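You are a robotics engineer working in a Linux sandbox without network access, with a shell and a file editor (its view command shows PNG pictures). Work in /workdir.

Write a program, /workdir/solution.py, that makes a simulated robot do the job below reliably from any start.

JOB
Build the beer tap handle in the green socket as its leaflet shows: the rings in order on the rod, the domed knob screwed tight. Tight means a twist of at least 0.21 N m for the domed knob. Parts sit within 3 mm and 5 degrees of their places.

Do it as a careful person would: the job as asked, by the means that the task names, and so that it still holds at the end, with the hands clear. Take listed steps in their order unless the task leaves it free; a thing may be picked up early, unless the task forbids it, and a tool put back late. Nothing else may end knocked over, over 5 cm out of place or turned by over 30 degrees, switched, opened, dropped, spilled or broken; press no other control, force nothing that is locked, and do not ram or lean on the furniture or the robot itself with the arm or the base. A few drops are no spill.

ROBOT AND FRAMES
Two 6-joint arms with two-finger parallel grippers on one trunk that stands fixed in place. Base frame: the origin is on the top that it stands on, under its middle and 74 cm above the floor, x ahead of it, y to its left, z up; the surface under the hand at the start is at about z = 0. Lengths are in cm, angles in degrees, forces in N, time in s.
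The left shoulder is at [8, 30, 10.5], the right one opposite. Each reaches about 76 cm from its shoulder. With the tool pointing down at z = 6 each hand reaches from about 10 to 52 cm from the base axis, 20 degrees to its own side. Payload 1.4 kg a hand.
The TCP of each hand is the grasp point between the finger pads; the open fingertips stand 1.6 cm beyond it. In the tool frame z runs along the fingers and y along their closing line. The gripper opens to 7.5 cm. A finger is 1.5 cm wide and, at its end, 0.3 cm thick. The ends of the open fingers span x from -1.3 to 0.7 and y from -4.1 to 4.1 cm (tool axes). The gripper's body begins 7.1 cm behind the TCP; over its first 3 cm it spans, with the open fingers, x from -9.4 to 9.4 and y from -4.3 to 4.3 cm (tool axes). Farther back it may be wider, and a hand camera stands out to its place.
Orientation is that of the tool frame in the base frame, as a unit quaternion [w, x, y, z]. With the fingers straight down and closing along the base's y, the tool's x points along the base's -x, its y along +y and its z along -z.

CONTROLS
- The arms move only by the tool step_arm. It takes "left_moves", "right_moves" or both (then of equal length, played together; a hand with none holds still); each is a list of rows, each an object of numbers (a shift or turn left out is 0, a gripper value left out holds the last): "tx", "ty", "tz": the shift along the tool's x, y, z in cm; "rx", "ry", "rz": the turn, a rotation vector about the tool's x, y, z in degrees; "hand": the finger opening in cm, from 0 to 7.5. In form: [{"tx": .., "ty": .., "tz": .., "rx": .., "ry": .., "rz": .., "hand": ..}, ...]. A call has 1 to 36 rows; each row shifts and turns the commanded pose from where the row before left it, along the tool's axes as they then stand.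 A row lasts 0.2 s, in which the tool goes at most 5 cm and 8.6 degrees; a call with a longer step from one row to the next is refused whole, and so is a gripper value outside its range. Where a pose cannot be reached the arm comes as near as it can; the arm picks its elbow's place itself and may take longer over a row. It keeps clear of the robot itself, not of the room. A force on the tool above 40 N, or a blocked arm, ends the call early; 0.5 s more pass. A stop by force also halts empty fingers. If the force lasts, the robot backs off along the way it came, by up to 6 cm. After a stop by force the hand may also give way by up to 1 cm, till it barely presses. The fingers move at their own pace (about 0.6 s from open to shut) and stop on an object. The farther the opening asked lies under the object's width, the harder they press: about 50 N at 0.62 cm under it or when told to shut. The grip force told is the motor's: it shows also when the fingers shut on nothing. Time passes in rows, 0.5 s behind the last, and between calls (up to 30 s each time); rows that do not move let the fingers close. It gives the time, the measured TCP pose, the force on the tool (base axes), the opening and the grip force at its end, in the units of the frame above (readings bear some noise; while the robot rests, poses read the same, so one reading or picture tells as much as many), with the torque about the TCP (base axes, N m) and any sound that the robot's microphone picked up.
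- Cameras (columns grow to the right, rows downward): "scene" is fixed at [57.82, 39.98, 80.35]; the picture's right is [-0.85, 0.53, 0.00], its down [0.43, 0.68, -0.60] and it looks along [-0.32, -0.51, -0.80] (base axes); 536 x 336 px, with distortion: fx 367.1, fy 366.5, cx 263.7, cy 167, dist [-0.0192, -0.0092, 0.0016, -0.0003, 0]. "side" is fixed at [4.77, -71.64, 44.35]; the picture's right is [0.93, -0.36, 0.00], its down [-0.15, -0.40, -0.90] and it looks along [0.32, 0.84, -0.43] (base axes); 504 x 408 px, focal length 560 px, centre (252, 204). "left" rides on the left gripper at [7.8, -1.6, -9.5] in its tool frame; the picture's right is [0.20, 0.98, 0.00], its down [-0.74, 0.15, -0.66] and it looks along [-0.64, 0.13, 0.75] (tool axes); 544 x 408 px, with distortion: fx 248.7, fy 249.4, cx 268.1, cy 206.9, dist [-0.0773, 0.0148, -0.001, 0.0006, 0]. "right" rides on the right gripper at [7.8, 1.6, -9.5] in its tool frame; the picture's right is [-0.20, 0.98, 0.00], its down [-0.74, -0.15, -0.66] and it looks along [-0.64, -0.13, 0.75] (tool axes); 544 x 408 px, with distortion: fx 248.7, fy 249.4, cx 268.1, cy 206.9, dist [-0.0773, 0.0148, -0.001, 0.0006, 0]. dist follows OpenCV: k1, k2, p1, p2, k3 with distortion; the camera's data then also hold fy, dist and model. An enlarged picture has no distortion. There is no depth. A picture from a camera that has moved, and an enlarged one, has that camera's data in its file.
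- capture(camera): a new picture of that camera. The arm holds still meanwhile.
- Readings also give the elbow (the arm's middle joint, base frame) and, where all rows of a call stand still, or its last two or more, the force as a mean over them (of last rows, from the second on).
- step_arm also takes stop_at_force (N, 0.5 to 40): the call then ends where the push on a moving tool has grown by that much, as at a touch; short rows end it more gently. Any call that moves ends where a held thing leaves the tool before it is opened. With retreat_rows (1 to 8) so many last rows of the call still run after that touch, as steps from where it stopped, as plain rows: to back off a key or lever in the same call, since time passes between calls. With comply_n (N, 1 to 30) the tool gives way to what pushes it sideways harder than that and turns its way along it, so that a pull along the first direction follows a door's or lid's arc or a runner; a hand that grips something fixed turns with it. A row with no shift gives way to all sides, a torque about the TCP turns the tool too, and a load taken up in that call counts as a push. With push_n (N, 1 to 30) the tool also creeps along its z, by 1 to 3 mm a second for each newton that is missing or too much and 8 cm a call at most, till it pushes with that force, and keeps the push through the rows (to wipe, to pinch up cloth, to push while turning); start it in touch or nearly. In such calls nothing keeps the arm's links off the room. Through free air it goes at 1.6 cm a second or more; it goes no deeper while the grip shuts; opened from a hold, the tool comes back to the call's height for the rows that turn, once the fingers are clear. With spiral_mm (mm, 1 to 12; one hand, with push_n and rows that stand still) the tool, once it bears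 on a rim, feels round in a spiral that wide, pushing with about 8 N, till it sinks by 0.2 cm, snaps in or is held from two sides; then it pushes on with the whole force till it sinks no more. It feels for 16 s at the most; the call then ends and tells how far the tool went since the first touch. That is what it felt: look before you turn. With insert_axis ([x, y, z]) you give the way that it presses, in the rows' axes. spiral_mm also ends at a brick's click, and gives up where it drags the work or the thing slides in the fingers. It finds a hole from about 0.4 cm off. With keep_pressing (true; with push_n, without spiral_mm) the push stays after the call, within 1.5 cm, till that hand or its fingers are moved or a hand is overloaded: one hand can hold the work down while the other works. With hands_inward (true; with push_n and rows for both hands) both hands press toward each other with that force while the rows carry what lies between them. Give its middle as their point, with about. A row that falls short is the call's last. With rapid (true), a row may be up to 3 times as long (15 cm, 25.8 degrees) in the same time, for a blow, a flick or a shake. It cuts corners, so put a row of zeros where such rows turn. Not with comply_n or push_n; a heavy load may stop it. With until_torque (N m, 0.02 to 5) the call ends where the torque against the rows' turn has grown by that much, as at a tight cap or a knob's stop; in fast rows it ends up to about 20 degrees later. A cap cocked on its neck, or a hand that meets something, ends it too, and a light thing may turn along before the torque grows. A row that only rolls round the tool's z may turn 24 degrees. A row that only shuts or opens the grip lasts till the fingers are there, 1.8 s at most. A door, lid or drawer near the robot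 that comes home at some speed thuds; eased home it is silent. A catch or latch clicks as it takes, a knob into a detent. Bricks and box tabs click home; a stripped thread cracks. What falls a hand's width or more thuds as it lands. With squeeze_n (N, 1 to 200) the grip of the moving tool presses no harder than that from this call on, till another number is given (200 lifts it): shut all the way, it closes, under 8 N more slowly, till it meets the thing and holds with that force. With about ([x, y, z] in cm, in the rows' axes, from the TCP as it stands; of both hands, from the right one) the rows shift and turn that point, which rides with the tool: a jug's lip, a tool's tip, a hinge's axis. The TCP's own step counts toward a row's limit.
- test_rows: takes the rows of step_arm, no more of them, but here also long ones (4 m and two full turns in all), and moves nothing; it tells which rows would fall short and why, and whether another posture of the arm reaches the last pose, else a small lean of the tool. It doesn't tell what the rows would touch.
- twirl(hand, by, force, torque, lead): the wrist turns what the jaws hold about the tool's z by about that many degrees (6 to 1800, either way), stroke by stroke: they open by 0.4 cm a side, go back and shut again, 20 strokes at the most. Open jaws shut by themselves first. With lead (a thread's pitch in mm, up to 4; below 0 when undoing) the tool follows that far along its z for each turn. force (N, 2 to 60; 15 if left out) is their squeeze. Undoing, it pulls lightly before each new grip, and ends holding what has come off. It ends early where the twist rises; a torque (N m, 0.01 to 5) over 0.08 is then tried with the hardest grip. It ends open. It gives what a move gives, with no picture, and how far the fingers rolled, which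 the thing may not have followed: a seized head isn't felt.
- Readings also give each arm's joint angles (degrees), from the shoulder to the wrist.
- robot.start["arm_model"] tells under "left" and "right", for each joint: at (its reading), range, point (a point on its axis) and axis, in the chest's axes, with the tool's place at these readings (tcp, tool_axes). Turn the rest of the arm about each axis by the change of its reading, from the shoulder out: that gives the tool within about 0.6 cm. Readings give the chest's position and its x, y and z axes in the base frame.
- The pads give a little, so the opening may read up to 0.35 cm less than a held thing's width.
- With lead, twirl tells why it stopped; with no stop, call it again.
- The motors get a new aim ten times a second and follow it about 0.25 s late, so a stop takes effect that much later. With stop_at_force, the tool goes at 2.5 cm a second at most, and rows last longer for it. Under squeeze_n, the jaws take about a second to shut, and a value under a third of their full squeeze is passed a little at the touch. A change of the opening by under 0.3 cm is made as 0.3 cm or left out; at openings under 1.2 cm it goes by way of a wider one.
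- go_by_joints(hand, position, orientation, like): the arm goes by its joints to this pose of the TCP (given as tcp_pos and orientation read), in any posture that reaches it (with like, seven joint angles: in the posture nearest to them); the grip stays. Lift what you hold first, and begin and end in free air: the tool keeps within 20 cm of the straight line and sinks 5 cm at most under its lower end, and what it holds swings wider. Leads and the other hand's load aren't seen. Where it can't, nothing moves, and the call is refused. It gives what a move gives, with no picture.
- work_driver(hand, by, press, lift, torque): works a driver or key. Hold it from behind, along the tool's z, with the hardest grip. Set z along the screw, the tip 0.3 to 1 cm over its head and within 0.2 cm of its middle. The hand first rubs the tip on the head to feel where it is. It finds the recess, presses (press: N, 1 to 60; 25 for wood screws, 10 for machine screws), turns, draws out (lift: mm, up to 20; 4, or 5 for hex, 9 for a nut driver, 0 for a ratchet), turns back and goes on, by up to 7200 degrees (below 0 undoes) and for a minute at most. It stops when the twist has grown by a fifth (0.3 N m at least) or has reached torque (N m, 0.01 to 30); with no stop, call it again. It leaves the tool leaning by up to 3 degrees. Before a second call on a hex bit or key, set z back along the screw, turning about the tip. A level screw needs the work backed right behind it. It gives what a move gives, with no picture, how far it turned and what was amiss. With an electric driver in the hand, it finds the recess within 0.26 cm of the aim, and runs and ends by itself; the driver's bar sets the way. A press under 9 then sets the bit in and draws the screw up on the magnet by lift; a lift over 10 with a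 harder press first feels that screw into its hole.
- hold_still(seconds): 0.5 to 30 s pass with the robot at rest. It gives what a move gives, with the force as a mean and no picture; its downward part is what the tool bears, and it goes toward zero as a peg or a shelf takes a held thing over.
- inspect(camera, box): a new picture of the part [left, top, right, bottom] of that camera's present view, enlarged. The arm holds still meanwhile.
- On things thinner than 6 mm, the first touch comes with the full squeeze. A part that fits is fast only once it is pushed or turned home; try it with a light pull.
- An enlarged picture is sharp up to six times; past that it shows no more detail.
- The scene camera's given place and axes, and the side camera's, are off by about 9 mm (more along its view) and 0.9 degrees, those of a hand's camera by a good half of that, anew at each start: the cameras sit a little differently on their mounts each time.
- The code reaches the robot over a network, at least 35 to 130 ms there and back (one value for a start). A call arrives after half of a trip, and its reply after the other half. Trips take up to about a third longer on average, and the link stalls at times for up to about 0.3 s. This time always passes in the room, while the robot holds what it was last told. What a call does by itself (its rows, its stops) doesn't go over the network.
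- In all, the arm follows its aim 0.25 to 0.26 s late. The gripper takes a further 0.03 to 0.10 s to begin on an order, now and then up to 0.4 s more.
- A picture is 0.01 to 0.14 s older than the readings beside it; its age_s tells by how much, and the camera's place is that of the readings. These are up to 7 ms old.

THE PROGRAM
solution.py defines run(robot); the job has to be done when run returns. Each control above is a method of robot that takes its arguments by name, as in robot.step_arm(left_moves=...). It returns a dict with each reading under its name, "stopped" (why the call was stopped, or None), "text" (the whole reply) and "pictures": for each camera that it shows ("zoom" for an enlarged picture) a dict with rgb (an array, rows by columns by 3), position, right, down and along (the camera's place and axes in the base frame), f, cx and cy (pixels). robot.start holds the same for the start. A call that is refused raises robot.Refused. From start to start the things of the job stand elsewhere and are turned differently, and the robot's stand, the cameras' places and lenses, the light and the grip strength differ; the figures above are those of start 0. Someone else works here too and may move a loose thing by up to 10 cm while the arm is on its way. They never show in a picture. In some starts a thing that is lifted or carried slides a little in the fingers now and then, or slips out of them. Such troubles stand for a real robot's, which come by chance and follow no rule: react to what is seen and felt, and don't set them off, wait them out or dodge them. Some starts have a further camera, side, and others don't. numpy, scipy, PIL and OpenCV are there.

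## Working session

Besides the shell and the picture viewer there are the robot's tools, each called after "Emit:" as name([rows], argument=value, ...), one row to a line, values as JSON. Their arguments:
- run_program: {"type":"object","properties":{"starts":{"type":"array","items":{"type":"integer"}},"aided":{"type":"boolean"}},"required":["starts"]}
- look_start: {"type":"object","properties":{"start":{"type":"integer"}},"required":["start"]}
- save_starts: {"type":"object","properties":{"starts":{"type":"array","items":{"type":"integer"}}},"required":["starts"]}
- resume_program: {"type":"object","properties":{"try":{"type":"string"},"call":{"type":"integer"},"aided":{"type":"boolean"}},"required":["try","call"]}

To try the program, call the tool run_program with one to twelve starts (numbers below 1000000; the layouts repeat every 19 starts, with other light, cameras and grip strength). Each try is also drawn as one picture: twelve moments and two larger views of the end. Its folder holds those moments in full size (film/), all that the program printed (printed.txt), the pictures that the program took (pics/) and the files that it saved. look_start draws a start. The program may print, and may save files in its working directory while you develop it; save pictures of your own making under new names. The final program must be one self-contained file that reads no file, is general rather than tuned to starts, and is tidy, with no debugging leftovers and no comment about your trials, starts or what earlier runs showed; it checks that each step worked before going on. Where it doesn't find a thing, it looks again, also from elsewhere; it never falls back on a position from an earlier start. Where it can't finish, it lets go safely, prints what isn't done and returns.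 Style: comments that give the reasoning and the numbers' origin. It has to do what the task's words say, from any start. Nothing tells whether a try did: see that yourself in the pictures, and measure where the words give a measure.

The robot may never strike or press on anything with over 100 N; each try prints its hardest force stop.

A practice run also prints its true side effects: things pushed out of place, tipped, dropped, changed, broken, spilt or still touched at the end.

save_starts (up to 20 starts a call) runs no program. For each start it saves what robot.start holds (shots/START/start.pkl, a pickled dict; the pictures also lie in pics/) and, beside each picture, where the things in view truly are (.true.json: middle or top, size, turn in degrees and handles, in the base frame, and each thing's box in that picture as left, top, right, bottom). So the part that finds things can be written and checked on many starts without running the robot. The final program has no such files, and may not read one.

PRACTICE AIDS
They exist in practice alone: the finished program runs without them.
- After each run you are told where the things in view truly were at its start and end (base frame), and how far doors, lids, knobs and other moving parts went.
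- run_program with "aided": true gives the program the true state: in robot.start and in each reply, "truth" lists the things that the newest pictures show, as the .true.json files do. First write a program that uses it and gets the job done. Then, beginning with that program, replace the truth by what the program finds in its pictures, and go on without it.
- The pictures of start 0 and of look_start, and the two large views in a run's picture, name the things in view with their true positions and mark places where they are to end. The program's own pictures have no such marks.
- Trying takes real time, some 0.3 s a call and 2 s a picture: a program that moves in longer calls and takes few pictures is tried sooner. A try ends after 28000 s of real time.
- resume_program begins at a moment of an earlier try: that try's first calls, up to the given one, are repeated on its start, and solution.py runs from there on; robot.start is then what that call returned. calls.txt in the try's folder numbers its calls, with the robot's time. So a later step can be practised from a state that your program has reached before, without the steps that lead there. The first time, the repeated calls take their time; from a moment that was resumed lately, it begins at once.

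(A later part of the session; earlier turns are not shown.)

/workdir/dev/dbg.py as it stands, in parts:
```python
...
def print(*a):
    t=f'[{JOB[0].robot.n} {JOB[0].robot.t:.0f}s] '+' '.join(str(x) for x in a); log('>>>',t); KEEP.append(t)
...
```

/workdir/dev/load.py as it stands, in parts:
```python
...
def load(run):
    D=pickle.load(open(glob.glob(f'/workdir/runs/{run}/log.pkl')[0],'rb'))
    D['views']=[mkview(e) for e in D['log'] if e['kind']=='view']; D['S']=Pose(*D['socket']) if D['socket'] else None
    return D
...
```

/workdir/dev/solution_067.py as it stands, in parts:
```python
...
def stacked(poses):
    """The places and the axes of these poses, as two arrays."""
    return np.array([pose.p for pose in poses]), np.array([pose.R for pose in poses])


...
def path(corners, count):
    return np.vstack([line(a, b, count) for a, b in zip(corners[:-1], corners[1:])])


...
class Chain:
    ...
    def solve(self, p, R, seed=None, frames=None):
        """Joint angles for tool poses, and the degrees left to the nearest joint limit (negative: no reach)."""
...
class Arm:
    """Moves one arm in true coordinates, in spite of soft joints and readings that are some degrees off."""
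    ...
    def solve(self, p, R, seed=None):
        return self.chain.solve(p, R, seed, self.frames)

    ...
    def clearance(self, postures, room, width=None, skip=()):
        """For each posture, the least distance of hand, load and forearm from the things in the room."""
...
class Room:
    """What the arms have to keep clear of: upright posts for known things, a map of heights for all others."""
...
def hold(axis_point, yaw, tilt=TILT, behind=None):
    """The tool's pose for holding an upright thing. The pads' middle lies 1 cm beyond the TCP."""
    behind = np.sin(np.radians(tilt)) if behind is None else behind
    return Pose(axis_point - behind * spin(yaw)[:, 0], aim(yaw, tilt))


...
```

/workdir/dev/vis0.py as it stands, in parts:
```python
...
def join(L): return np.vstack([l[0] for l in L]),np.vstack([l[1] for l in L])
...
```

```bash
cd /workdir && cat -n src/g_job.py | sed -n 1,340p
```

```text
     1	
     2	
     3	# ---------------------------------------------------------------- the job
     4	
     5	# The wrist reaches the top of the rod only with the fingers leaning outward, so all is gripped at this tilt.
     6	TILT = 25
     7	GRASP_HEIGHT = 1.9       # of the TCP over a part's foot: the fingertips, 1.6 cm beyond, stay just above that
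     8	ROD_GRASP = 10.6         # over the rod's foot: as low as it can be with the rod's tip clear of the palm
     9	HOVER = 4.0              # lifts fingertips and load over the tallest part
    10	PITCH, KNOB_START = 0.125, 17.0          # the rod's M8 thread, and the height of the knob's foot where it begins
    11	TIGHT, TORQUE_AIM = 0.21, 0.34           # N m; the aim leaves room for the reading's error, about 0.08
    12	
    13	
    14	def hold(axis_point, yaw, tilt=TILT, behind=None):
    15	    """The tool's pose for holding an upright thing. The pads' middle lies 1 cm beyond the TCP."""
    16	    behind = np.sin(np.radians(tilt)) if behind is None else behind
    17	    return Pose(axis_point - behind * spin(yaw)[:, 0], aim(yaw, tilt))
    18	
    19	
    20	def opening(kind):
    21	    return 2 * kind.radius + 1.6
    22	
    23	
    24	class Job(Finder):
    25	    def __init__(self, robot):
    26	        super().__init__(robot)
    27	        self.undone = [ROD, *PARTS]
    28	        self.stack_top = ROD_SEAT + FERRULE_TOP
    29	        self.held = None                 # (arm, kind, its pose in the tool's axes) while something is carried
    30	        self.misses = []                 # (arm, tilt) of the picks that have gone wrong since the last good one
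    31	        self.threaded = None             # the part that was last felt to go onto the rod
    32	        self.hanging = None              # the height of a part that is on the rod but not home
    33	        self.idle_torques = []           # readings while the knob turns freely: the joints' friction
    34	        self.twist = 0.0                 # the most that the knob has been tightened with
    35	
    36	    def build(self):
    37	        self.prepare()
    38	        self.persist(ROD, self.set_rod, self.rod_stands)
    39	        for ring in RINGS:
    40	            self.persist(ring, self.thread, self.sits)
    41	        self.persist(KNOB, self.screw_on, self.sits)
    42	
    43	    def persist(self, kind, step, worked, tries=6):
    44	        """Does a step till the pictures show that it has worked."""
    45	        for _ in range(tries):
    46	            try:
    47	                step(kind)
    48	            except Trouble as trouble:
    49	                print(f"Trouble with the {kind.name}: {trouble}.")
    50	                self.recover()
    51	            try:
    52	                if not self.held and worked(kind):
    53	                    return self.undone.remove(kind)
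    54	            except Trouble as trouble:
    55	                print(f"Trouble in looking at the {kind.name}: {trouble}.")
    56	        raise Trouble(f"the {kind.name} did not get to its place in {tries} tries")
    57	
    58	    # -- before anything is touched
    59	
    60	    def prepare(self, tries=3):
    61	        """Finds everything, and learns the arms' errors while the socket is still bare."""
    62	        for arm in self.arms:
    63	            arm.withdraw()
    64	        for stage in (self.find_socket, self.learn_arms, self.find_rod, self.find_parts):
    65	            for attempt in range(1, tries + 1):
    66	                try:
    67	                    stage()
    68	                    break
    69	                except Trouble as trouble:
    70	                    if attempt == tries:
    71	                        raise
    72	                    print(f"Looking again: {trouble}.")
    73	
    74	    def learn_arms(self):
    75	        for arm in self.arms:
    76	            self.calibrate(arm, HIGH, 5)
    77	        if not self.right.ready():       # the left arm only helps out, so the job can go on without it
    78	            raise Trouble("the right hand's camera could not be calibrated")
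    79	        self.chart()
    80	
    81	    def find_rod(self):
    82	        self.holder = None
    83	        self.room.posts.pop("holder", None)
    84	        if not self.search(lambda: self.holder is not None, self.socket.p, 15):
    85	            raise Trouble("the rod's holder was not found")
    86	        if not self.rod_in_holder(4):
    87	            self.find_dropped_rod()
    88	
    89	    def find_parts(self):
    90	        """Now the hands may go low, so the right arm is calibrated there too. A missed part is sought in its turn."""
    91	        self.room.least_height = 2.4     # with the 1.5 cm that every way keeps, this clears any part
    92	        self.search(lambda: len(self.things) == len(PARTS), self.socket.p, 25)
    93	        self.chart()
    94	        self.calibrate(self.right, (6, 14), 5)
    95	
    96	    # -- moves that all steps use
    97	
    98	    def best_heading(self, arm, poses, width, skip, headings=None):
    99	        """The heading at which the tool takes all of poses(heading) most freely, and its merit (negative: none does).
   100	
   101	        The merit has up to 2.5 for the cm of room round the hand, 1 for joints far from their limits, and 1 for a
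   102	        hand that is in line with its arm.
   103	        """
   104	        bearing = arm.bearing(poses(0)[0].p)
   105	        headings = bearing + np.arange(-135, 136, 5) if headings is None else np.array(headings)
   106	        tried = [pose for h in headings for pose in poses(h)]
   107	        q, slack = arm.solve(*stacked(tried))
   108	        slack = slack.reshape(len(headings), -1).min(1)
   109	        room = arm.clearance(q, self.room, width, skip).reshape(len(headings), -1).min(1)
   110	        merit = np.minimum(room, 2.5) + np.minimum(slack, 20) / 20 + 1 - np.abs(wrap(headings - bearing, 360)) / 180
   111	        merit[(room < 0.3) | (slack < 3)] = -1
   112	        return headings[merit.argmax()], merit.max()
   113	
   114	    def sink(self, arm, top, start, depth, step, give=0.5):
   115	        """Lowers the tool under the pose top, from start to depth, till it lags by give. Returns how far it is down.
   116	
   117	        The arm yields about 5 N/cm, so the lag tells of a touch long before the force reading does.
   118	        """
   119	        for asked in np.linspace(start, depth, int((depth - start) / step) + 2)[1:]:
   120	            arm.glide(top.shifted(-asked * UP), 0.6, free=False)
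   121	            sunk = top.p[2] - arm.tool().p[2]
   122	            if asked - sunk > give:
   123	                break
   124	        return sunk
   125	
   126	    def work_in(self, arm, top, depth, step):
   127	        """Sinks a part into its fit, with a tremor wherever it catches. Returns how far it is down."""
   128	        sunk = 0.0
   129	        for _ in range(5):
   130	            sunk = self.sink(arm, top, min(sunk, depth), depth, step)
   131	            if sunk > depth - 0.2:
   132	                break
   133	            caught = sunk
   134	            arm.shake()
   135	            sunk = top.p[2] - arm.tool().p[2]
   136	            if sunk < caught + 0.25:
   137	                break
   138	        return sunk
   139	
   140	    def let_go(self, arm, width):
   141	        """Opens where the hand stands, and leaves: level if the rod may be between the fingers, else upward."""
   142	        now = arm.tool()
   143	        arm.glide(now, free=False)
   144	        arm.grip(width)
   145	        arm.load = arm.load[:0]
   146	        if self.held and self.held[0] is arm:
   147	            self.held = None
   148	        all_but_rod = ["table", *(name for name in self.room.posts if name != "rod")]
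   149	        if arm.clearance([arm.q], self.room, 0, all_but_rod) < 1:
   150	            ahead = spin(heading(now.R))[:, 0]             # 5.5 cm take the fingertips past the widest ring
   151	            arm.glide(now.shifted(0.7 * UP - np.copysign(5.5, ahead @ now.R[:, 2]) * ahead))
   152	        elif now.p[2] < GRASP_HEIGHT + HOVER:
   153	            arm.glide(now.shifted((GRASP_HEIGHT + HOVER - now.p[2]) * UP))
   154	
   155	    def recover(self, for_good=False):
   156	        """After trouble: what is still in the fingers is set down, and the hand gets clear.
   157	
   158	        The rod stands on the table only just, so it stays in the hand while there is another try.
   159	        """
   160	        for arm in self.arms:
   161	            try:
   162	                if self.held and self.held[0] is arm:
   163	                    _, kind, grip = self.held
   164	                    arm.call([{}, {}])
   165	                    foot = (arm.tool() @ grip).p
   166	                    threaded = np.hypot(*(foot - self.socket.p)[:2]) < 1 and foot[2] < TIP_HEIGHT - 0.2
   167	                    if arm.width < kind.radius:            # the fingers have shut on nothing
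   168	                        self.last_seen[kind] = foot * [1, 1, 0]
   169	                    elif kind is ROD or not threaded:
   170	                        arm.rise(max(HOVER - foot[2], 0.5))
   171	                        if kind is ROD and not for_good:
   172	                            continue
   173	                        self.put_down(arm, kind, grip)
   174	                self.let_go(arm, 6.5)
   175	            except Trouble as trouble:
   176	                print(f"While getting clear: {trouble}.")
   177	
   178	    def leave(self):
   179	        """Parks the arms. Something for which no spot was found is lowered till it touches, and let go there."""
   180	        for arm in self.arms:
   181	            try:
   182	                if self.held and self.held[0] is arm:
   183	                    self.sink(arm, arm.tool(), 0, arm.tool().p[2], 0.5)
   184	                    self.let_go(arm, 6.5)
   185	                self.park(arm)
   186	            except Trouble as trouble:
   187	                print(f"While parking: {trouble}.")
   188	
   189	    # -- the rod
   190	
   191	    def sight_rod(self, rod, outline=rod_outline):
   192	        """The pose of the rod from close by, and the share of its outline that fits."""
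   193	        view = self.right.look(rod(np.vstack([rectangle(2, 2), rectangle(1, ROD_LENGTH)])))
   194	        poses = [Pose(rod.p, rod.R @ rot(np.radians(lean))) for lean in grid(*[[0, -1.2, 1.2]] * 2, [0])]
   195	        pose, share = locate(view, outline, poses, 0.7, [0.2, 0.2, 0.2, 0.02, 0.02, 0.001])
   196	        self.trace("rod near", "", view, outline, pose, share)
   197	        return pose, share
   198	
   199	    def grip_rod(self, rod):
   200	        arm = self.right
   201	        grip, self.last_seen[ROD] = arm.tool().inverse() @ rod, rod.p * [1, 1, 0]
   202	        arm.grip(0)
   203	        if not 0.5 < arm.width < 1.4:    # the shaft is 1 cm thick, and the pads give by up to 0.35
   204	            raise Trouble("the rod is not in the fingers")
   205	        self.held = arm, ROD, grip
   206	
   207	    def fallen_grasps(self, rod):
   208	        """Free grasps from above on the fallen rod. The best are near its heavy foot, yet let it be stood up."""
   209	        arm, grasps = self.right, []
   210	        hand = arm.hand_points(3.5)
   211	        for along, turn, tilt in grid(np.arange(8, SHAFT_TOP - 0.9, 1.5), [0, 180], np.arange(-30, 36, 5)):
   212	            R = aim(np.degrees(np.arctan2(*rod.R[1::-1, 2])) + turn, tilt)
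   213	            grasp = Pose(rod(along * UP) - 0.7 * R[:, 2], R)       # any deeper, the fingertips would meet the table
   214	            q, slack = arm.solve(grasp.p + np.outer([0.3, HOVER + 1], UP), R)
   215	            height = (rod.inverse() @ grasp)(hand)[:, 2].min()
   216	            room = arm.clearance(q, self.room, 3.5, ["table"]).min()
   217	            if slack.min() > 3 and height > 0.7 and room > 0.3 and grasp(hand[hand[:, 2] < -2])[:, 2].min() > 1:
   218	                grasps.append((0.4 * along - min(height, 5), grasp))
   219	        return [grasp for _, grasp in sorted(grasps, key=first)]
   220	
   221	    def lift_fallen_rod(self):
   222	        arm, rod, self.rod = self.right, self.rod, None
   223	        self.room.posts.pop("rod")
   224	        arm.grip(3.5)
   225	        for grasp in self.fallen_grasps(rod):
   226	            hover = grasp.shifted((HOVER + 1) * UP)
   227	            if self.reach(arm, hover, onward=[grasp]):
   228	                break
   229	        else:
   230	            raise Trouble("no free grasp on the fallen rod")
   231	        seen, share = self.sight_rod(rod, fallen_outline)
   232	        if share < 0.35:
   233	            raise Trouble("the rod is not where it seemed to be")
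   234	        along = rod.inverse()(grasp.p) * UP
   235	        sideways = (seen(along) - rod(along)) @ grasp.R[:, 1] * grasp.R[:, 1]
   236	        above = grasp.shifted(sideways + 0.6 * UP)
   237	        arm.glide(above, 1.0)
   238	        arm.settle(above, 0.1, 3)
   239	        self.sink(arm, above, 0.3, 0.9, 0.3, 0.45)
   240	        self.grip_rod(Pose(rod.p + sideways, np.c_[np.cross(grasp.R[:, 1], rod.R[:, 2]), grasp.R[:, 1], rod.R[:, 2]]))
   241	        arm.glide(hover, 0.7)
   242	        arm.load = self.held[2](np.vstack([ROD.box(0.7), np.outer(np.arange(3, 15, 3), UP)]))
   243	
   244	    def take_rod(self):
   245	        """Grips the standing rod along its lean, and sets it upright."""
   246	        arm, rod, self.rod = self.right, self.rod, None
   247	
   248	        def poses(yaw):                  # before the rod, round it, with it upright, and with it lifted
   249	            grasp, upright = hold(ROD_GRASP * UP, yaw), Pose(rod(0.8 * UP) - 0.8 * UP, EYE)
   250	            return [rod @ hold(ROD_GRASP * UP, yaw, behind=6), rod @ grasp, upright @ grasp,
   251	                    upright.shifted(6 * UP) @ grasp]
   252	
   253	        yaw, merit = self.best_heading(arm, poses, 5, ["rod"])
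   254	        if merit < 0:
   255	            raise Trouble("no free grasp on the rod")
   256	        self.use(arm)
   257	        arm.grip(6.5)
   258	        self.go(arm, poses(yaw)[0])
   259	        rod, share = self.sight_rod(rod)
   260	        if share < 0.45:
   261	            raise Trouble("the rod is not where it was")
   262	        _, grasp, raised, _ = poses(yaw)
   263	        arm.glide(grasp, 1.0)
   264	        arm.settle(grasp, 0.08, 4)
   265	        self.grip_rod(rod)
   266	        arm.glide(raised, 0.5, free=False)
   267	
   268	    def held_rod(self, margin):
   269	        """Measures the pose of the held rod, which may have slid or swung, from the part of it round its foot."""
   270	        (arm, _, grip), pivot = self.held, ROD_GRASP * UP
   271	        tool = arm.tool()
   272	        expected = tool @ grip @ Pose(pivot, EYE)
   273	        view = arm.look((tool @ grip)(grid([-margin, margin], [-margin, margin], [2 - margin, 5])))
   274	        view.hidden[:] = 0
   275	        shank, foot = about(shank_outline, pivot), about(foot_outline, pivot)
   276	        swings = [rot(np.radians(angle) * tool.R[:, 1]) for angle in (0, -4, 4, -8, 8, -12, 12)]
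   277	        # Between the pads it can slide and swing, but hardly shift sideways; so the spreads are in the hand's heading.
   278	        pose, spread = expected.spun(heading(tool.R)), [0.6, 0.1, 0.4, 0.05, 0.12, 0.001]
   279	        guesses = [pose.shifted(-slide * UP).turned(swing, tool.p)
   280	                   for swing in swings for slide in (*np.arange(0, 6, 0.7), -0.7, -1.4)]
   281	        pose, _ = locate(view, shank, guesses, 1.0, spread, 0.8)
   282	        guesses = [pose.turned(swing, pose(FERRULE_TOP * UP - pivot)) for swing in swings[:5]]
   283	        pose, _ = locate(view, shank, guesses, 0.1, spread, 1)
   284	        guesses = [base.spun(expected.yaw() + turn) for base in (expected, pose) for turn in range(-30, 30, 10)]
   285	        pose, share = locate(view, foot, guesses, 1.0, [0.1, 0.1, 0.15, 0.03, 0.03, 0.15], 1)
   286	        self.trace("foot", "", view, foot, pose, share)
   287	        if share < 0.5 or arm.width < 0.5:
   288	            raise Trouble("the rod's foot is not seen under the hand")
   289	        rod = pose @ Pose(-pivot, EYE)
   290	        self.held = arm, ROD, arm.tool().inverse() @ rod
   291	        arm.load = self.held[2](rectangle(FERRULE, 0))
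   292	        return rod
   293	
   294	    def raise_rod(self):
   295	        """Goes straight up till the foot is seen to be well clear of holder and socket."""
   296	        arm, clear = self.right, SOCKET_TOP + 3
   297	        for _ in range(4):
   298	            arm.glide(arm.tool().shifted(max(clear + 1 - (arm.tool() @ self.held[2]).p[2], 0) * UP), 0.7)
   299	            if self.held_rod(3.5).p[2] > clear:
   300	                return
   301	        raise Trouble("the rod keeps sliding down in the fingers")
   302	
   303	    def over_hole(self):
   304	        """Brings the rod's foot 1.2 cm over the hole, whose dark shows it well, turned so that the hexagons agree."""
   305	        arm, hole = self.right, self.socket
   306	        skip = ["rod", "table", "plate", "boss", "holder", *(kind.name for kind in PARTS)]
   307	
   308	        def poses(yaw):                  # at this heading of the tool
   309	            return [Pose(hole.p + z * UP, spin(yaw - offset)) @ grip.inverse() for z in (SOCKET_TOP + gap, ROD_SEAT)]
   310	
   311	        for gap in (4.0, 1.2, 1.2, 1.2):
   312	            grip = self.held[2]
   313	            offset = heading(grip.inverse().R)
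   314	            yaw, merit = self.best_heading(arm, poses, 5, skip, hole.yaw() + offset + np.arange(-180, 180, 60))
   315	            if merit < 0:
   316	                raise Trouble("no free way to hold the rod over the hole")
   317	            self.go(arm, poses(yaw)[0], skip if gap < 2 else ["rod"])
   318	            arm.settle(poses(yaw)[0], 0.1, 3)
   319	            rod = self.held_rod(2 if gap < 2 else 3.5)
   320	            off = np.linalg.norm(rod.p - hole((SOCKET_TOP + 1.2) * UP))
   321	            if off < 0.6 and abs(wrap(rod.yaw() - hole.yaw(), 60)) < 10:       # the last short move does the rest
   322	                return rod
   323	        raise Trouble("the rod does not stay put in the fingers")
   324	
   325	    def insert_rod(self):
   326	        arm, hole, depth = self.right, self.socket, SOCKET_TOP + 0.3 - ROD_SEAT
   327	        for attempt in range(5):
   328	            self.raise_rod()
   329	            yaw = self.over_hole().yaw()
   330	            off = self.random.normal(0, min(attempt, 2) / 2, 3)        # in case the picture misleads alike each time
   331	            yaw += 3 * off[2] - wrap(yaw - hole.yaw(), 60)
   332	            top = Pose(hole.p + [0.07 * off[0], 0.07 * off[1], SOCKET_TOP + 0.3], spin(yaw)) @ self.held[2].inverse()
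   333	            arm.glide(top, 0.6)
   334	            arm.settle(top)
   335	            if self.work_in(arm, top, depth + 0.6, 0.3) > depth - 0.4:
   336	                self.room.posts["rod"], self.last_seen[ROD] = (*hole.p[:2], 0.6, TIP_HEIGHT), hole.p
   337	                return self.let_go(arm, 6.5)
   338	        raise Trouble("the rod's foot does not enter the hole")
   339	
   340	    def set_rod(self, _):
```

```bash
cd /workdir && cat -n src/g_job.py | sed -n 340,641p
```

```text
   340	    def set_rod(self, _):
   341	        if not self.held and self.rod is None:
   342	            self.find_dropped_rod()
   343	        if not self.held and self.rod.lean() > 20:
   344	            self.lift_fallen_rod()
   345	        if self.held and Pose(UP, aim(0, TILT) @ self.held[2].R).lean() > 18:
   346	            self.put_down(*self.held)    # held across the fingers it cannot go in; once on its foot, it is taken anew
   347	        if not self.held:
   348	            self.take_rod()
   349	        self.insert_rod()
   350	
   351	    def glances(self, points):
   352	        """Stops where the hand camera has the points in sight: where it is, if it does, then at two other places."""
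   353	        arm = self.right
   354	        arm.lens.pose = arm.camera()
   355	        if arm.lens.shows(arm.lens.pixels(points.mean(0, keepdims=True)), 30).all():
   356	            yield
   357	        yield from self.tour(arm, points, (points[:, 2].max() - 4, 23), 2, [arm.q])
   358	
   359	    def rod_stands(self, _):
   360	        seat = Pose(self.socket.p + ROD_SEAT * UP, EYE)
   361	        for _ in self.glances(seat(np.vstack([rectangle(1, 2), rectangle(0.5, ROD_LENGTH)]))):
   362	            pose, share = self.sight_rod(seat)
   363	            if share > 0.5 and abs(pose.p[2] - ROD_SEAT) < 0.5 and pose.lean() < 4:
   364	                self.room.posts["rod"] = (*self.socket.p[:2], 0.6, TIP_HEIGHT)
   365	                return True
   366	        return False
   367	
   368	    # -- picking up and setting down
   369	
   370	    def grasp_plan(self, arm, kind, foot, tilt, headings=None):
   371	        def poses(yaw):
   372	            return [hold(foot + (GRASP_HEIGHT + rise) * UP, yaw, tilt) for rise in (0, HOVER)]
   373	        return self.best_heading(arm, poses, opening(kind), [kind.name, "table"], headings)
   374	
   375	    def grasp_plans(self, kind, foot):
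   376	        """Arms, headings and tilts to take the part with, best first. Best is the right arm at the working tilt."""
   377	        yaw, merit = self.grasp_plan(self.right, kind, foot, TILT)
   378	        if merit > 2.6 and len(self.misses) < 2:           # a centimetre of room at an easy posture
   379	            yield self.right, yaw, TILT
   380	        plans, tilts = [], (-28, -20, -10, 0, 10, TILT, 35, 42)        # beyond these, finger or camera meet the table
   381	        for arm, tilt, side in itertools.product(filter(Arm.ready, self.arms), tilts, (-1, 1)):
   382	            yaw, merit = self.grasp_plan(arm, kind, foot, tilt, arm.bearing(foot) + side * np.arange(0, 136, 5))
   383	            if merit > 0:
   384	                direct = arm is self.right and tilt == TILT            # any other plan needs a second grip
   385	                # The more the hand leans, the sharper the corner of each finger that holds a tapered ring by its rim.
   386	                doubt = 0.8 * self.misses.count((arm, tilt)) + kind.tapers * max(tilt - TILT, 0) / 10
   387	                plans.append((doubt + abs(tilt - 15) / 100 - merit - 0.7 * direct, arm, yaw, tilt))
   388	        for plan in sorted(plans, key=first):
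   389	            yield plan[1:]
   390	
   391	    def fetch(self, kind):
   392	        """Gets the part into the right hand at the working tilt, by way of a better spot if need be."""
   393	        if self.held:
   394	            raise Trouble("a hand is not empty")
   395	        for _ in range(5):
   396	            foot = self.place_of(kind).p
   397	            arm, yaw, tilt = self.approach(kind, foot)
   398	            view = arm.look(foot + kind.box(2.0))          # it may have been moved since it was last seen
   399	            pose, score = self.recognise(view, kind, foot + kind.height / 2 * UP, 1.5)
   400	            self.forget(kind)
   401	            if score > 0.5:
   402	                self.note(kind, pose)
   403	                if np.linalg.norm((pose.p - foot)[:2]) < 1.0:
   404	                    self.misses.append((arm, tilt))
   405	                    grip = self.pick(arm, kind, yaw, tilt)
   406	                    self.misses.clear()
   407	                    if arm is self.right and tilt == TILT:
   408	                        return grip
   409	                    self.put_down(arm, kind, grip)
   410	        raise Trouble(f"the {kind.name} keeps changing its place")
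   411	
   412	    def approach(self, kind, foot):
   413	        """Hovers over the part by the best plan that has a free way, and gives that plan."""
   414	        for arm, yaw, tilt in self.grasp_plans(kind, foot):
   415	            hover, grasp = (hold(foot + (GRASP_HEIGHT + rise) * UP, yaw, tilt) for rise in (HOVER, 0))
   416	            self.use(arm)
   417	            arm.grip(opening(kind))
   418	            if self.reach(arm, hover, onward=[grasp]):
   419	                return arm, yaw, tilt
   420	        self.forget(kind)
   421	        raise Trouble(f"no free grasp on the {kind.name}")
   422	
   423	    def pick(self, arm, kind, yaw, tilt):
   424	        """Takes the part off the table and gives its pose in the tool's axes."""
   425	        # A ring that narrows upward is only safe by its lowest rim. So the fingertips press on the table, their
   426	        # lowest corners square to the ring's middle, and squeeze no harder than it takes to drag them shut.
   427	        corner = aim(0, tilt) @ [np.interp(tilt, [-20, 20], [-0.75, 0.5]), 0, 1.6]
   428	        foot = self.things[kind].p
   429	        above = hold(foot + (GRASP_HEIGHT + 0.5) * UP, yaw, tilt, corner[0] - 0.14 if kind.tapers else None)
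   430	        arm.glide(above, 1.0)
   431	        arm.settle(above, 0.07, 4)
   432	        sunk = self.sink(arm, above, 0.5, 1.8 if kind.tapers else 0.5, 0.3, 0.45)
   433	        for lag in (0.7, 0.85, 1.0, 1.15) if kind.tapers else ():      # till the push shows above the joints' friction
   434	            if arm.force[2] < 10.5:
   435	                arm.glide(above.shifted(-(sunk + lag) * UP), free=False)
   436	        grip = arm.tool().inverse() @ Pose(foot, spin(yaw))
   437	        self.forget(kind)
   438	        for squeeze in (12, 17, 24) if kind.tapers else (40,):
   439	            if arm.width > 2 * kind.radius + 0.05:
   440	                arm.grip(0, squeeze)
   441	        self.held, self.threaded = (arm, kind, grip), None
   442	        arm.glide(above.shifted((HOVER - 0.3) * UP), 1.0)
   443	        return self.in_hand(arm, kind, grip, arm.look((arm.tool() @ grip)(kind.box(0.8))))
   444	
   445	    def in_hand(self, arm, kind, grip, view):
   446	        """The held part's pose in the tool's axes, which was last known to be grip. It may have swung or tipped."""
   447	        view.hidden[:] = 0
   448	        expected = arm.tool() @ grip
   449	        guesses = [expected.turned(rot(arm.tool().R[:, 1] * swing) @ rot(expected.R[:, 0] * tip), expected(0.8 * UP))
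   450	                   for tip, swing in np.radians(grid([0, -9, 9], [0, -7, 7, -14, 14, -21, 21]))]
   451	        pose, share = locate(view, kind.outline, guesses, 1.0, [0.2, 0.1, 0.15, 0.03, 0.08, 0.001])
   452	        self.trace("in hand", kind.name, view, kind.outline, pose, share)
   453	        if share < 0.55 or arm.width < 1.4 * kind.radius:
   454	            raise Trouble(f"the {kind.name} is not seen in the fingers")
   455	        grip = arm.tool().inverse() @ pose
   456	        arm.load, self.held = grip(kind.corners(8)), (arm, kind, grip)
   457	        return grip
   458	
   459	    def put_down(self, arm, kind, grip):
   460	        """Sets the held part on a free spot where the right hand can take it easily."""
   461	        # Within 23 cm of its shoulder the arm is in its own way. Of the other spots, roomy and near ones come first.
   462	        spots = CELLS[np.linalg.norm(CELLS - self.right.chain.points[0], axis=1) > 23]
   463	        free = np.minimum(self.room.distance(spots, ["table"]), 8) - np.linalg.norm(spots - arm.tool().p, axis=1) / 12.5
   464	        for spot in spots[np.argsort(-free - self.random.uniform(0, 0.5, len(free)))[:150]] * [1, 1, 0]:
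   465	            def poses(yaw):
   466	                return [Pose(spot + z * UP, spin(yaw)) @ grip.inverse() for z in (HOVER, 0.6)]
   467	            if self.grasp_plan(self.right, kind, spot, TILT)[1] > 3.8:
   468	                yaw, merit = self.best_heading(arm, poses, opening(kind), ["table"])
   469	                hover, low = poses(yaw)
   470	                if merit > 3 and self.reach(arm, hover, onward=[low]):
   471	                    self.examine(arm, spot + UP)           # someone may have put a part there
   472	                    if self.room.distance(spot[None] + UP, ["table"])[0] > kind.radius + 1:
   473	                        break
   474	        else:
   475	            raise Trouble(f"no free spot for the {kind.name}")
   476	        arm.glide(low, 1.0)
   477	        self.sink(arm, low, 0.3, 1.8, 0.3, 0.45)
   478	        if kind is ROD:
   479	            self.note_rod(Pose(spot, EYE))
   480	        else:
   481	            self.note(kind, Pose(spot, EYE))
   482	        self.let_go(arm, max(opening(kind), 4.5))
   483	
   484	    # -- the rings
   485	
   486	    def over_tip(self, kind, grip, yaw):
   487	        """Brings the held part 4 mm over the rod's tip, both measured in one picture. Gives the tool's pose there."""
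   488	        arm, tip = self.right, Pose(self.socket.p + TIP_HEIGHT * UP, spin(yaw))
   489	        self.go(arm, tip.shifted(2.2 * UP) @ grip.inverse())       # from 2 cm up, the part does not hide the tip
   490	        view = arm.look(np.vstack([(arm.tool() @ grip)(kind.box(0.4)), tip(rectangle(1, -3))]))
   491	        grip = self.in_hand(arm, kind, grip, view)
   492	        outline = functools.partial(tip_outline, bare=min(4.0, TIP_HEIGHT - self.stack_top - 0.3))
   493	        seen, share = locate(view, outline, [tip], 0.5, [0.1, 0.15, 0.03, 0.005, 0.005, 0.001])
   494	        self.trace("tip", kind.name, view, outline, seen, share)
   495	        return Pose((seen if share > 0.5 else tip).p + 0.4 * UP, tip.R) @ grip.inverse()
   496	
   497	    def put_on(self, kind, yaw, depth, enough):
   498	        """Lowers the held part over the rod's tip by depth, or at least by enough. Gives the pose it began from."""
   499	        arm = self.right
   500	        for attempt in range(5):
   501	            top = self.over_tip(kind, self.held[2], yaw)
   502	            top = top.shifted(self.random.normal(0, 0.04 * min(attempt, 2), 3) * [1, 1, 0])    # about the ring's play
   503	            arm.glide(top, 0.6)
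   504	            arm.settle(top)
   505	            if self.work_in(arm, top, depth, 0.35) > enough:
   506	                self.threaded = kind
   507	                return top
   508	            arm.rise(top.p[2] + 1.8 - arm.tool().p[2], 0.6)
   509	        raise Trouble(f"the {kind.name} does not go onto the rod")
   510	
   511	    def on_rod(self, grip, heights, swings=(0,)):
   512	        """The best heading for holding a part on the rod at these heights, and its merit."""
   513	        def poses(yaw):
   514	            return [Pose(self.socket.p + z * UP, spin(yaw + s)) @ grip.inverse() for z in heights for s in swings]
   515	        return self.best_heading(self.right, poses, 5.8, ["rod", "stack"])
   516	
   517	    def grip_on_rod(self, kind, yaw, squeeze):
   518	        """Takes hold of the part that hangs on the rod, coming in level. Gives its pose in the tool's axes."""
   519	        arm, part = self.right, Pose(self.socket.p + self.hanging * UP, spin(yaw))
   520	        grasp = part @ hold(GRASP_HEIGHT * UP, 0)
   521	        arm.grip(opening(kind))
   522	        self.go(arm, part @ hold(GRASP_HEIGHT * UP, 0, behind=6))
   523	        arm.glide(grasp, 1.0)
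   524	        arm.settle(grasp, 0.08, 3)
   525	        self.held, self.hanging = (arm, kind, arm.tool().inverse() @ part), None
   526	        arm.grip(0, squeeze)
   527	        return self.held[2]
   528	
   529	    def thread(self, kind):
   530	        arm, loose = self.right, self.hanging is None
   531	        lowest = max(self.stack_top, TIP_HEIGHT - 8.8)             # its seat, or where the rod's tip nears the palm
   532	        height = TIP_HEIGHT + 0.4 if loose else self.hanging
   533	        grip = self.fetch(kind) if loose else hold(GRASP_HEIGHT * UP, 0).inverse()
   534	        yaw, merit = self.on_rod(grip, (height + 1.8, lowest))
   535	        if merit < 0:
   536	            raise Trouble(f"the {kind.name} cannot be held over the rod")
   537	        depth = min(2.6, max(height - lowest, 0.5))                # past the shoulder under the thread, which may catch
   538	        if loose:
   539	            top = self.put_on(kind, yaw, depth, 1.0)               # 6 mm of rod in its bore hold it captive
   540	        else:
   541	            self.grip_on_rod(kind, yaw, 12)
   542	            top = arm.tool()
   543	            arm.shake()
   544	            self.work_in(arm, top, depth, 0.35)
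   545	        if top.p[2] - arm.tool().p[2] > depth - 0.3:
   546	            self.sink(arm, top, depth, max(height - lowest, depth), 1.2, 0.8)
   547	        self.let_go(arm, opening(kind))                            # it slides the rest of the way
   548	
   549	    def sits(self, kind):
   550	        """Whether the part shows on top of the stack, which it then counts to. Notes if it hangs higher on the rod."""
   551	        self.hanging = None
   552	        if kind in self.things:
   553	            return False
   554	        seats = [Pose(self.socket.p + z * UP, EYE) for z in np.arange(self.stack_top, TIP_HEIGHT, 0.7)]
   555	        for glance, _ in enumerate(self.glances(np.vstack([seats[0](kind.box(0)), seats[-1](kind.box(0))]))):
   556	            tried, fits = seats if glance else seats[:1], []
   557	            view = self.right.look(np.vstack([seat(kind.box(1.0)) for seat in tried]))
   558	            for seat in tried:
   559	                pose, _ = locate(view, kind.outline, [seat], 0.4, [0.1, 0.1, 0.3, 0.01, 0.01, 0.001])
   560	                points, tangents = placed(kind.outline, view, pose)
   561	                upper = points[:, 2] > pose.p[2] + kind.height / 5          # the stack alone would show the lower rim
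   562	                edges = view.edges(*view.normals(points[upper], tangents[upper]), 3)
   563	                fits.append((on_edge(view, pose, *edges).mean(), pose))
   564	            share, pose = max(fits, key=first)
   565	            self.trace("sits", kind.name, view, kind.outline, pose, share)
   566	            if share > (0.46 if kind is self.threaded else 0.62):       # the leaflet behind has outlines of its own
   567	                self.hanging = pose.p[2]
   568	                if pose.p[2] < self.stack_top + 0.35:
   569	                    break
   570	        else:
   571	            return False
   572	        if kind is KNOB and self.twist < TORQUE_AIM:
   573	            return False
   574	        self.stack_top, self.hanging = self.stack_top + kind.height, None
   575	        self.room.posts["stack"] = (*self.socket.p[:2], 2.1, self.stack_top)
   576	        self.loose.remove(kind)
   577	        return True
   578	
   579	    # -- the knob
   580	
   581	    def screw_on(self, kind):
   582	        """Turns the knob stroke by stroke. The hand leans, so a stroke swings all of it round the rod."""
   583	        arm, loose = self.right, self.hanging is None
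   584	        grip = self.fetch(kind) if loose else hold(GRASP_HEIGHT * UP, 0).inverse()
   585	        for swing in (55, 45, 35, 25):
   586	            middle, merit = self.on_rod(grip, (KNOB_START + 0.5, self.stack_top), (-swing, 0, swing))
   587	            if merit > 2.5:
   588	                break
   589	        if loose:
   590	            height, top = KNOB_START, self.put_on(kind, middle, 1.5, TIP_HEIGHT + 0.4 - KNOB_START - 0.2)
   591	            grip = self.held[2]
   592	        else:
   593	            height, grip, top = self.hanging, self.grip_on_rod(kind, middle, 15), arm.tool()
   594	        axis, turned_from, self.twist = (top @ grip).p * [1, 1, 0], middle, 0.0
   595	
   596	        def turn(start, end, z, free):
   597	            yaws = np.linspace(start, end, int(abs(end - start) / 6) + 2)[1:]
   598	            poses = [Pose(axis + z * UP, spin(yaw)) @ grip.inverse() for yaw in yaws]
   599	            postures, slack = arm.solve(*stacked(poses), arm.q)
   600	            if slack.min() < 0:
   601	                raise Trouble("the wrist cannot make the stroke")
   602	            arm.follow(postures, free)
   603	            return poses[-1]
   604	
   605	        for _ in range(int(11 * 180 / swing)):             # it takes about six turns
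   606	            if height > self.stack_top + PITCH / 2:        # running down, in a light grip that slips at the seat
   607	                turn(turned_from, middle - swing, height - 0.35, False)
   608	                self.idle_torques.append(arm.torque[2])
   609	                height -= PITCH * (turned_from - middle + swing) / 360
   610	                self.trace_knob(height, arm.torque[2])
   611	            else:
   612	                height = self.stack_top
   613	                for yaw in np.arange(turned_from, middle - swing + 1, -5):
   614	                    turn(yaw, yaw - 5, height - 0.2, False)
   615	                    self.twist = arm.torque[2] - np.median(self.idle_torques[:12] or 0.1)
   616	                    self.trace_knob(height, self.twist)
   617	                    if self.twist > TORQUE_AIM:
   618	                        print(f"The knob is tight: {self.twist:.2f} N m, where {TIGHT} are asked.")
   619	                        return self.let_go(arm, opening(kind))
   620	            arm.glide(arm.tool(), free=False)
   621	            arm.grip(opening(kind))
   622	            self.held, turned_from = None, middle + swing
   623	            arm.settle(turn(middle - swing, turned_from, height, True), 0.08, 2)
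   624	            arm.grip(0, 15 if height > self.stack_top + PITCH / 2 else 45)
   625	            if arm.width < 1.4 * kind.radius:
   626	                raise Trouble("the knob is no longer on the rod")
   627	        raise Trouble("the knob does not get tight")
   628	
   629	    def trace_knob(self, *args):
   630	        pass
   631	
   632	
   633	def run(robot):
   634	    job = Job(robot)
   635	    try:
   636	        job.build()
   637	        print("The tap handle is built.")
   638	    except Exception as trouble:         # whatever has gone wrong, the hands have to let go safely
   639	        print(f"Giving up: {trouble}. Not done: {', '.join(kind.name for kind in job.undone)}.")
   640	        job.recover(for_good=True)
   641	    job.leave()
```

```bash
cd /workdir && cat dev/dbg.py && echo ------- && cat dev/exp_far.py && echo ------- && cat dev/ed.py build.sh final.py && ls dev | tail -40; ls runs/067_start134 runs/068_start134
```

```text
# ======================= development only
import pickle, time, traceback
np.set_printoptions(precision=2,suppress=True,linewidth=170)
LOG=[]; TRUTH={}; NOTE=['']; JOB=[]; LINES=[]; KEEP=[]
_print=print
def log(*a): LINES.append(' '.join(str(x) for x in a))
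def print(*a):
    t=f'[{JOB[0].robot.n} {JOB[0].robot.t:.0f}s] '+' '.join(str(x) for x in a); log('>>>',t); KEEP.append(t)
def _truth(r):
    for t in r.get('truth') or []:
        if t['name'] not in('leaflet','pale slat'): TRUTH[t['name']]=t
class Spy:
    def __init__(s,robot): s._r=robot; s.start=robot.start; s.Refused=robot.Refused; s.n=0; s.t=0; _truth(robot.start); s.rod0=TRUTH.get('core rod')
    def __getattr__(s,name):
        f=getattr(s._r,name)
        def g(**k):
            r=f(**k); s.n+=1; _truth(r); s.t=r.get('time',s.t)
            for key in r:
                if 'sound' in key and r[key]: log('SOUND',s.n,r[key])
            for l in r['text'].split('\n'):
                if 'sound' in l.lower() or 'thud' in l or 'crack' in l: log('SOUND',s.n,l[:150])
            if r.get('stopped'): log('STOP',s.n,r['stopped'])
            return r
        return g
_look=Arm.look
def look(self,points=None):
    v=_look(self,points)
    LOG.append(dict(kind='view',n=self.robot.n,arm=self.name,wide=points is None,q=v.q,pose=(v.pose.p,v.pose.R),tool=(self.tool().p,self.tool().R),f=v.f,c=v.centre,dist=v.dist,rgb=v.rgb,hidden=np.packbits(v.hidden),width=self.width,truth=dict(TRUTH),note=NOTE[0]))
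    v.entry=LOG[-1]; v.entry['i']=len(LOG)-1
    return v
Arm.look=look
def dump(job):
    S=None if job.socket is None else (job.socket.p,job.socket.R)
    pickle.dump(dict(log=LOG,socket=S,posts=job.room.posts,map=None if job.room.map is None else np.float16(job.room.map),start={k:v for k,v in job.robot.start.items()},arms={a.name:dict(errors=a.errors,tcp=a.tcp_in_camera,sightings=[(q,p.p,p.R,m) for q,p,m in a.sightings]) for a in job.arms}),open('log.pkl','wb'))
    open('trace.txt','w').write('\n'.join(LINES)+'\n')
def W(job):
    S0=(np.round((np.array(job.robot.rod0['centre'])-[3,3,0])/5)*5+[3-5.5,3+12,0])*[1,1,0]
    return job.socket@Pose(-S0,EYE)
def trace(self,what,name,view,outline,pose,share,odd=None):
    if odd is not None and share-.04*odd<.45 and len(self.loose)>1 and sys._getframe(2).f_code.co_name!='fetch': return
    view.entry.setdefault('fits',[]).append((what,name,placed(outline,view,pose)[0],(pose.p,pose.R),share)); view.entry['note']=what+' '+name
    txt=f'[{self.robot.n} v{view.entry["i"]} {view.entry["arm"][0]}] {what} {name[:5]} {share:.2f} lean {pose.lean():.1f} yaw {pose.yaw():.0f}'+('' if odd is None else f' odd {odd:.1f}')
    if self.socket is not None: txt+=' at %s'%(pose.p-self.socket.p)
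    if TRUTH and self.socket is not None:
        if name in TRUTH and what!='tip':
            t=TRUTH[name]; txt+=' err %s t%d'%(pose(UP*t['size'][2]/2)-W(self)(t['centre']),t['tilt'])
        elif what[:3] in('rod','foo'):
            t=TRUTH['core rod']; mid={'rod':0,'foot':8.2-ROD_GRASP}.get(what,8.2); txt+=' err %s t%d yawerr %.1f'%(pose(mid*UP)-W(self)(t['centre']),t['tilt'],wrap(pose.yaw()-self.socket.yaw()-t['yaw']-90,60))
    log(txt)
import sys
Finder.trace=trace
def trace_knob(self,h,t): log(f'[{self.robot.n}] knob h {h:.2f} T {t:.2f} F {self.right.force} w {self.right.width}')
Job.trace_knob=trace_knob
_sink=Job.sink
def sink(self,arm,top,start,depth,step,give=.5):
    r=_sink(self,arm,top,start,depth,step,give); log(f'   sink {r:.2f} of {start:.2f}..{depth:.2f} F{arm.force}'); return r
Job.sink=sink
_init=Job.__init__
def init(self,robot): _init(self,robot); JOB.append(self)
Job.__init__=init
def _wrap(name):
    f=getattr(Job,name)
    def g(self,*a,**k):
        log(f'[{self.robot.n} {self.robot.t:.0f}s] -- {name}',*[getattr(x,'name',None) or (round(float(x)) if np.isscalar(x) else '') for x in a]); return f(self,*a,**k)
    setattr(Job,name,g)
for _n in ('calibrate','search','rod_in_holder','find_dropped_rod','study_rod','lift_fallen_rod','take_rod','raise_rod','pick','put_down','recover','chart'): _wrap(_n)
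_run=run
def run(robot):
    try: _run(Spy(robot))
    except Exception: KEEP.append(traceback.format_exc()[-700:]); log(traceback.format_exc())
    finally:
        dump(JOB[0]); _print('\n'.join(KEEP),'cpu %.0f'%time.process_time())
_may=Arm.may_pass
def may_pass(self,postures):
    t=self.ask('test_rows',**{self.name+'_moves':self.rows(postures+self.bias)})['text']
    if 'fall short' in t: log('REFUSED',self.robot.n,len(postures),self.tool(postures[-1]).p,t[:230])
    return 'fall short' not in t
Arm.may_pass=may_pass
-------

def _run(robot):
    job=Job(robot); job.prepare(); job.left.sightings.clear()
    _plans=job.grasp_plans
    yaw0=heading(Rotation.from_quat([-0.661,0.67,0.248,0.231]).as_matrix()); print('yaw',yaw0)
    def plans(kind,foot):
        if foot[0]>45:
            for d in (0,-4,-8,-12): yield job.right,yaw0+d,42
        yield from _plans(kind,foot)
    job.grasp_plans=plans
    for i in range(3):
        job.park(job.right); foot=job.place_of(KNOB).p
        arm,yaw,tilt=job.approach(KNOB,foot)
        pose,score=job.recognise(arm.look(foot+KNOB.box(2.0)),KNOB,foot+1.6*UP,1.5)
        print('elbow %.0f'%np.degrees(arm.q[2]),'yaw %.0f'%yaw,'tilt',tilt,'score %.2f'%score,pose.p-foot,'z %.1f'%arm.tool().p[2])
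    grip=job.fetch(KNOB); print('held',(hold(GRASP_HEIGHT*UP,0)@grip).p)
    job.put_down(*job.held); job.leave()
-------
def sub(p,old,new):
    s=open(p).read(); assert s.count(old)>=1,(p,old[:60]); open(p,'w').write(s.replace(old,new))
def between(p,a,b,new):
    s=open(p).read(); i=s.index(a); j=s.index(b,i) if b else len(s); open(p,'w').write(s[:i]+new+s[j:])
A,B,C,D,E,F,G=['/workdir/src/'+n+'.py' for n in('a_head','b_things','c_vision','d_arm','e_room','f_find','g_job')]
#!/bin/sh
# usage: ./build.sh [extra files appended]
cd /workdir && cat src/a_*.py src/c_*.py src/b_*.py src/d_*.py src/e_*.py src/f_*.py src/g_*.py "$@" 2>/dev/null > solution.py; python3 -m py_compile solution.py && wc -l solution.py
"""builds solution.py without the development hooks"""
import re, subprocess, ast, collections
subprocess.run(['./build.sh'],check=True,stdout=subprocess.DEVNULL)
s=open('solution.py').read()
s=re.sub(r'\n    def trace(_knob)?\(self, \*args\):\n        pass\n','',s)
s=''.join(l for l in s.splitlines(True) if 'self.trace' not in l)
s=re.sub(r'\n+(# -{20,})',r'\n\n\n\1',s)
s=re.sub(r'\n{4,}','\n\n\n',s)
assert 'trace' not in s
open('solution.py','w').write(s)
tree=ast.parse(s)
words=collections.Counter(re.findall(r'[A-Za-z_]\w*',re.sub(r'#.*','',s)))
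for n in ast.walk(tree):
    if isinstance(n,(ast.FunctionDef,ast.ClassDef)) and words[n.name]<2 and not n.name.startswith('__') and n.name!='run': print('unused',n.name)
    if isinstance(n,ast.Name) and isinstance(n.ctx,ast.Store) and words[n.id]<2: print('unused',n.id)
    if isinstance(n,ast.alias) and words[(n.asname or n.name).split('.')[0]]<2: print('unused import',n.name)
    if isinstance(n,ast.FunctionDef):
        loads={m.id for m in ast.walk(n) if isinstance(m,ast.Name) and isinstance(m.ctx,ast.Load)}
        for m in ast.walk(n):
            if isinstance(m,ast.Name) and isinstance(m.ctx,ast.Store) and m.id not in loads and m.id!='_': print('unused local',n.name,m.id)
        for a in n.args.args:
            if a.arg not in loads and a.arg not in('_','self'): print('unused arg',n.name,a.arg)
import builtins
defined={m.id for m in ast.walk(tree) if isinstance(m,ast.Name) and isinstance(m.ctx,ast.Store)}|{m.arg for m in ast.walk(tree) if isinstance(m,ast.arg)}|{m.name for m in ast.walk(tree) if isinstance(m,(ast.FunctionDef,ast.ClassDef,ast.ExceptHandler))}|{(m.asname or m.name) for m in ast.walk(tree) if isinstance(m,ast.alias)}|set(dir(builtins))
for m in ast.walk(tree):
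    if isinstance(m,ast.Name) and m.id not in defined: print('undefined',m.id,m.lineno)
for i,l in enumerate(s.split('\n'),1):
    if len(l)>120 or l!=l.rstrip(): print('line',i,len(l),l[:60])
print(s.count('\n'),'lines')
t3.py
t30.py
t31.py
t32.py
t33.py
t34.py
t35.py
t3b.py
t4.py
t40.py
t41.py
t42.py
t43.py
t44.py
t45.py
t46.py
t47.py
t48.py
t49.py
t5.py
t50.py
t51.py
t52.py
t53.py
t54.py
t55.py
t56.py
t57.py
t58.py
t59.py
t6.py
t60.py
t61.py
t62.py
t7.py
t8.py
t9.py
vis0.py
w.sh
which
runs/067_start134:
calls.txt
film
film.png
pics
printed.txt
solution.py

runs/068_start134:
calls.txt
film
film.png
pics
printed.txt
solution.py
```

```bash
cd /workdir && ls shots | head -3 && cat > dev/t70.py <<'EOF'
import sys,pickle,numpy as np
sys.path.insert(0,'/workdir')
import importlib.util
sp=importlib.util.spec_from_file_location('S','/workdir/dev/solution_067.py'); S=importlib.util.module_from_spec(sp); sys.modules['S']=S; sp.loader.exec_module(S)
import glob
class R: start=pickle.load(open(sorted(glob.glob('shots/*/start.pkl'))[0],'rb')); Refused=Exception
arm=S.Arm(R,'right'); arms=[arm,S.Arm(R,'left')]; room=S.Room(arms)
base=arm.chain.points[0]*[1,1,0]
for dh in (0,45,90,135,180):
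  print('heading off',dh)
  for tilt in (-36,-28,-20,-10,0,25,42,48):
    row=''
    for r in range(14,56,3):
        ps=[S.hold(base+[r,0,z],dh,tilt) for z in (2.5,7)]
        q,sl=arm.solve(*S.stacked(ps)); c=arm.clearance(q,room,5.8,['table']).min()
        row+=' %3d%s'%(max(sl.min(),-9),'*' if c<2 else ' ')
    print('%4d'%tilt,row)
print('    ',''.join(' %3d '%r for r in range(14,56,3)))
EOF
python3 dev/t70.py
```

```text
0
1
10
heading off 0
 -36    3*   1   -1   -5   -9   -9   -9*  -9*  -9*  -9*  -9*  -9*  -9*  -9*
 -28    7*   6    4    1   -2   -7   -9   -9*  -9*  -9*  -9*  -9*  -9   -9 
 -20   12*  11   10    8    5    1   -3   -9   -9*  -9   -9   -9   -9   -9 
 -10   17*  17   17   16   14   12    9    4   -1   -9   -9   -9   -9   -9 
   0   22*  23*  25   25   24   23   21   18   14    8   -1   -9   -9   -9 
  25   18*  21*  25*  29*  35   40   47   50   50   48   46   42   38   32 
  42   10*  10*  11*  14*  18   23   28   34   41   48   50   50   50   50 
  48   -1*   6*   7*   9*  12   17   22   28   34   41   48   50   50   50 
heading off 45
 -36    6*   5    3    1   -2   -6   -9   -9   -9   -9   -9   -9   -9   -9 
 -28   10*   9    8    6    4    0   -3   -9   -9   -9   -9   -9   -9   -9 
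 -20   13*  14   13   12   10    7    4    0   -7   -9   -9   -9   -9   -9 
 -10   17*  19   19   18   17   15   13    9    4   -2   -9   -9   -9   -9 
   0   21*  23   24   25   24   23   22   19   15   11    3   -9   -9   -9 
  25   21*  25   29   34   39   41   41   41   40   38   35   31   25    2 
  42   17*  19   21   25   29   35   40   46   50   50   50   50   49   45 
  48   14*  18   19   22   26   31   36   42   48   49   49   50   50   50 
heading off 90
 -36   14   16   17   18   18   18   17   15   12    9    3   -5   -9   -9 
 -28   15   18   20   21   21   21   19   18   15   11    6   -1   -9   -9 
 -20   17   19   21   22   23   22   21   20   17   13    8    1   -9   -9 
 -10   18   21   23   24   24   24   23   21   18   15   10    2   -9   -9 
   0   18   21   23   24   25   24   23   22   19   15   11    3   -9   -9 
  25   11   15   17   18   19   20   20   18   16   12    7    0   -9   -9 
  42   -9   -6   -1    1    4    6    8    9    8    5    0   -8   -9   -9 
  48   -9   -9   -9   -5   -2    0    2    4    5    1   -3   -9   -9   -9 
heading off 135
 -36   13*  14*  16   17   11    6    2    0   -2   -4   -6   -7   -8   -9 
 -28   14*  16*  18   12    7    3    0   -1   -3   -5   -6   -7   -8   -9 
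 -20   15*  18*  11    6    2    0   -2   -4   -5   -6   -7   -8   -9   -9 
 -10   13*   6*   2    0   -3   -5   -6   -7   -8   -9   -9   -9   -9   -9 
   0   -1*  -4*  -6   -8   -9   -9   -9   -9   -9   -9   -9   -9   -9   -9 
  25   -9*  -9   -9   -9   -9   -9   -9   -9   -9   -9   -9   -9   -9   -9 
  42   -9*  -9   -9   -9   -9   -9   -9   -9   -9   -9   -9   -9   -9   -9 
  48   -9   -9   -9   -9   -9   -9   -9   -9   -9   -9   -9   -9   -9   -9 
heading off 180
 -36   -9*  -9*  -9*  -9*  -9*  -9   -9   -9   -9   -9   -9   -9   -9   -9 
 -28   -9*  -9*  -9*  -9*  -9   -9   -9   -9   -9   -9   -9   -9   -9   -9 
 -20   -9*  -9*  -9*  -9   -9   -9   -9   -9   -9   -9   -9   -9   -9   -9 
 -10   -9*  -9*  -9   -9   -9   -9   -9   -9   -9   -9   -9   -9   -9   -9 
   0   -9*  -9*  -9   -9   -9   -9   -9   -9   -9   -9   -9   -9   -9   -9 
  25   -9   -9   -9   -9   -9   -9   -9   -9   -9   -9   -9   -9   -9   -9 
  42   -9   -9   -9   -9   -9   -9   -9   -9   -9   -9   -9   -9   -9   -9 
  48   -9   -9   -9   -9   -9   -9   -9   -9   -9   -9   -9   -9   -9   -9 
       14   17   20   23   26   29   32   35   38   41   44   47   50   53 
```

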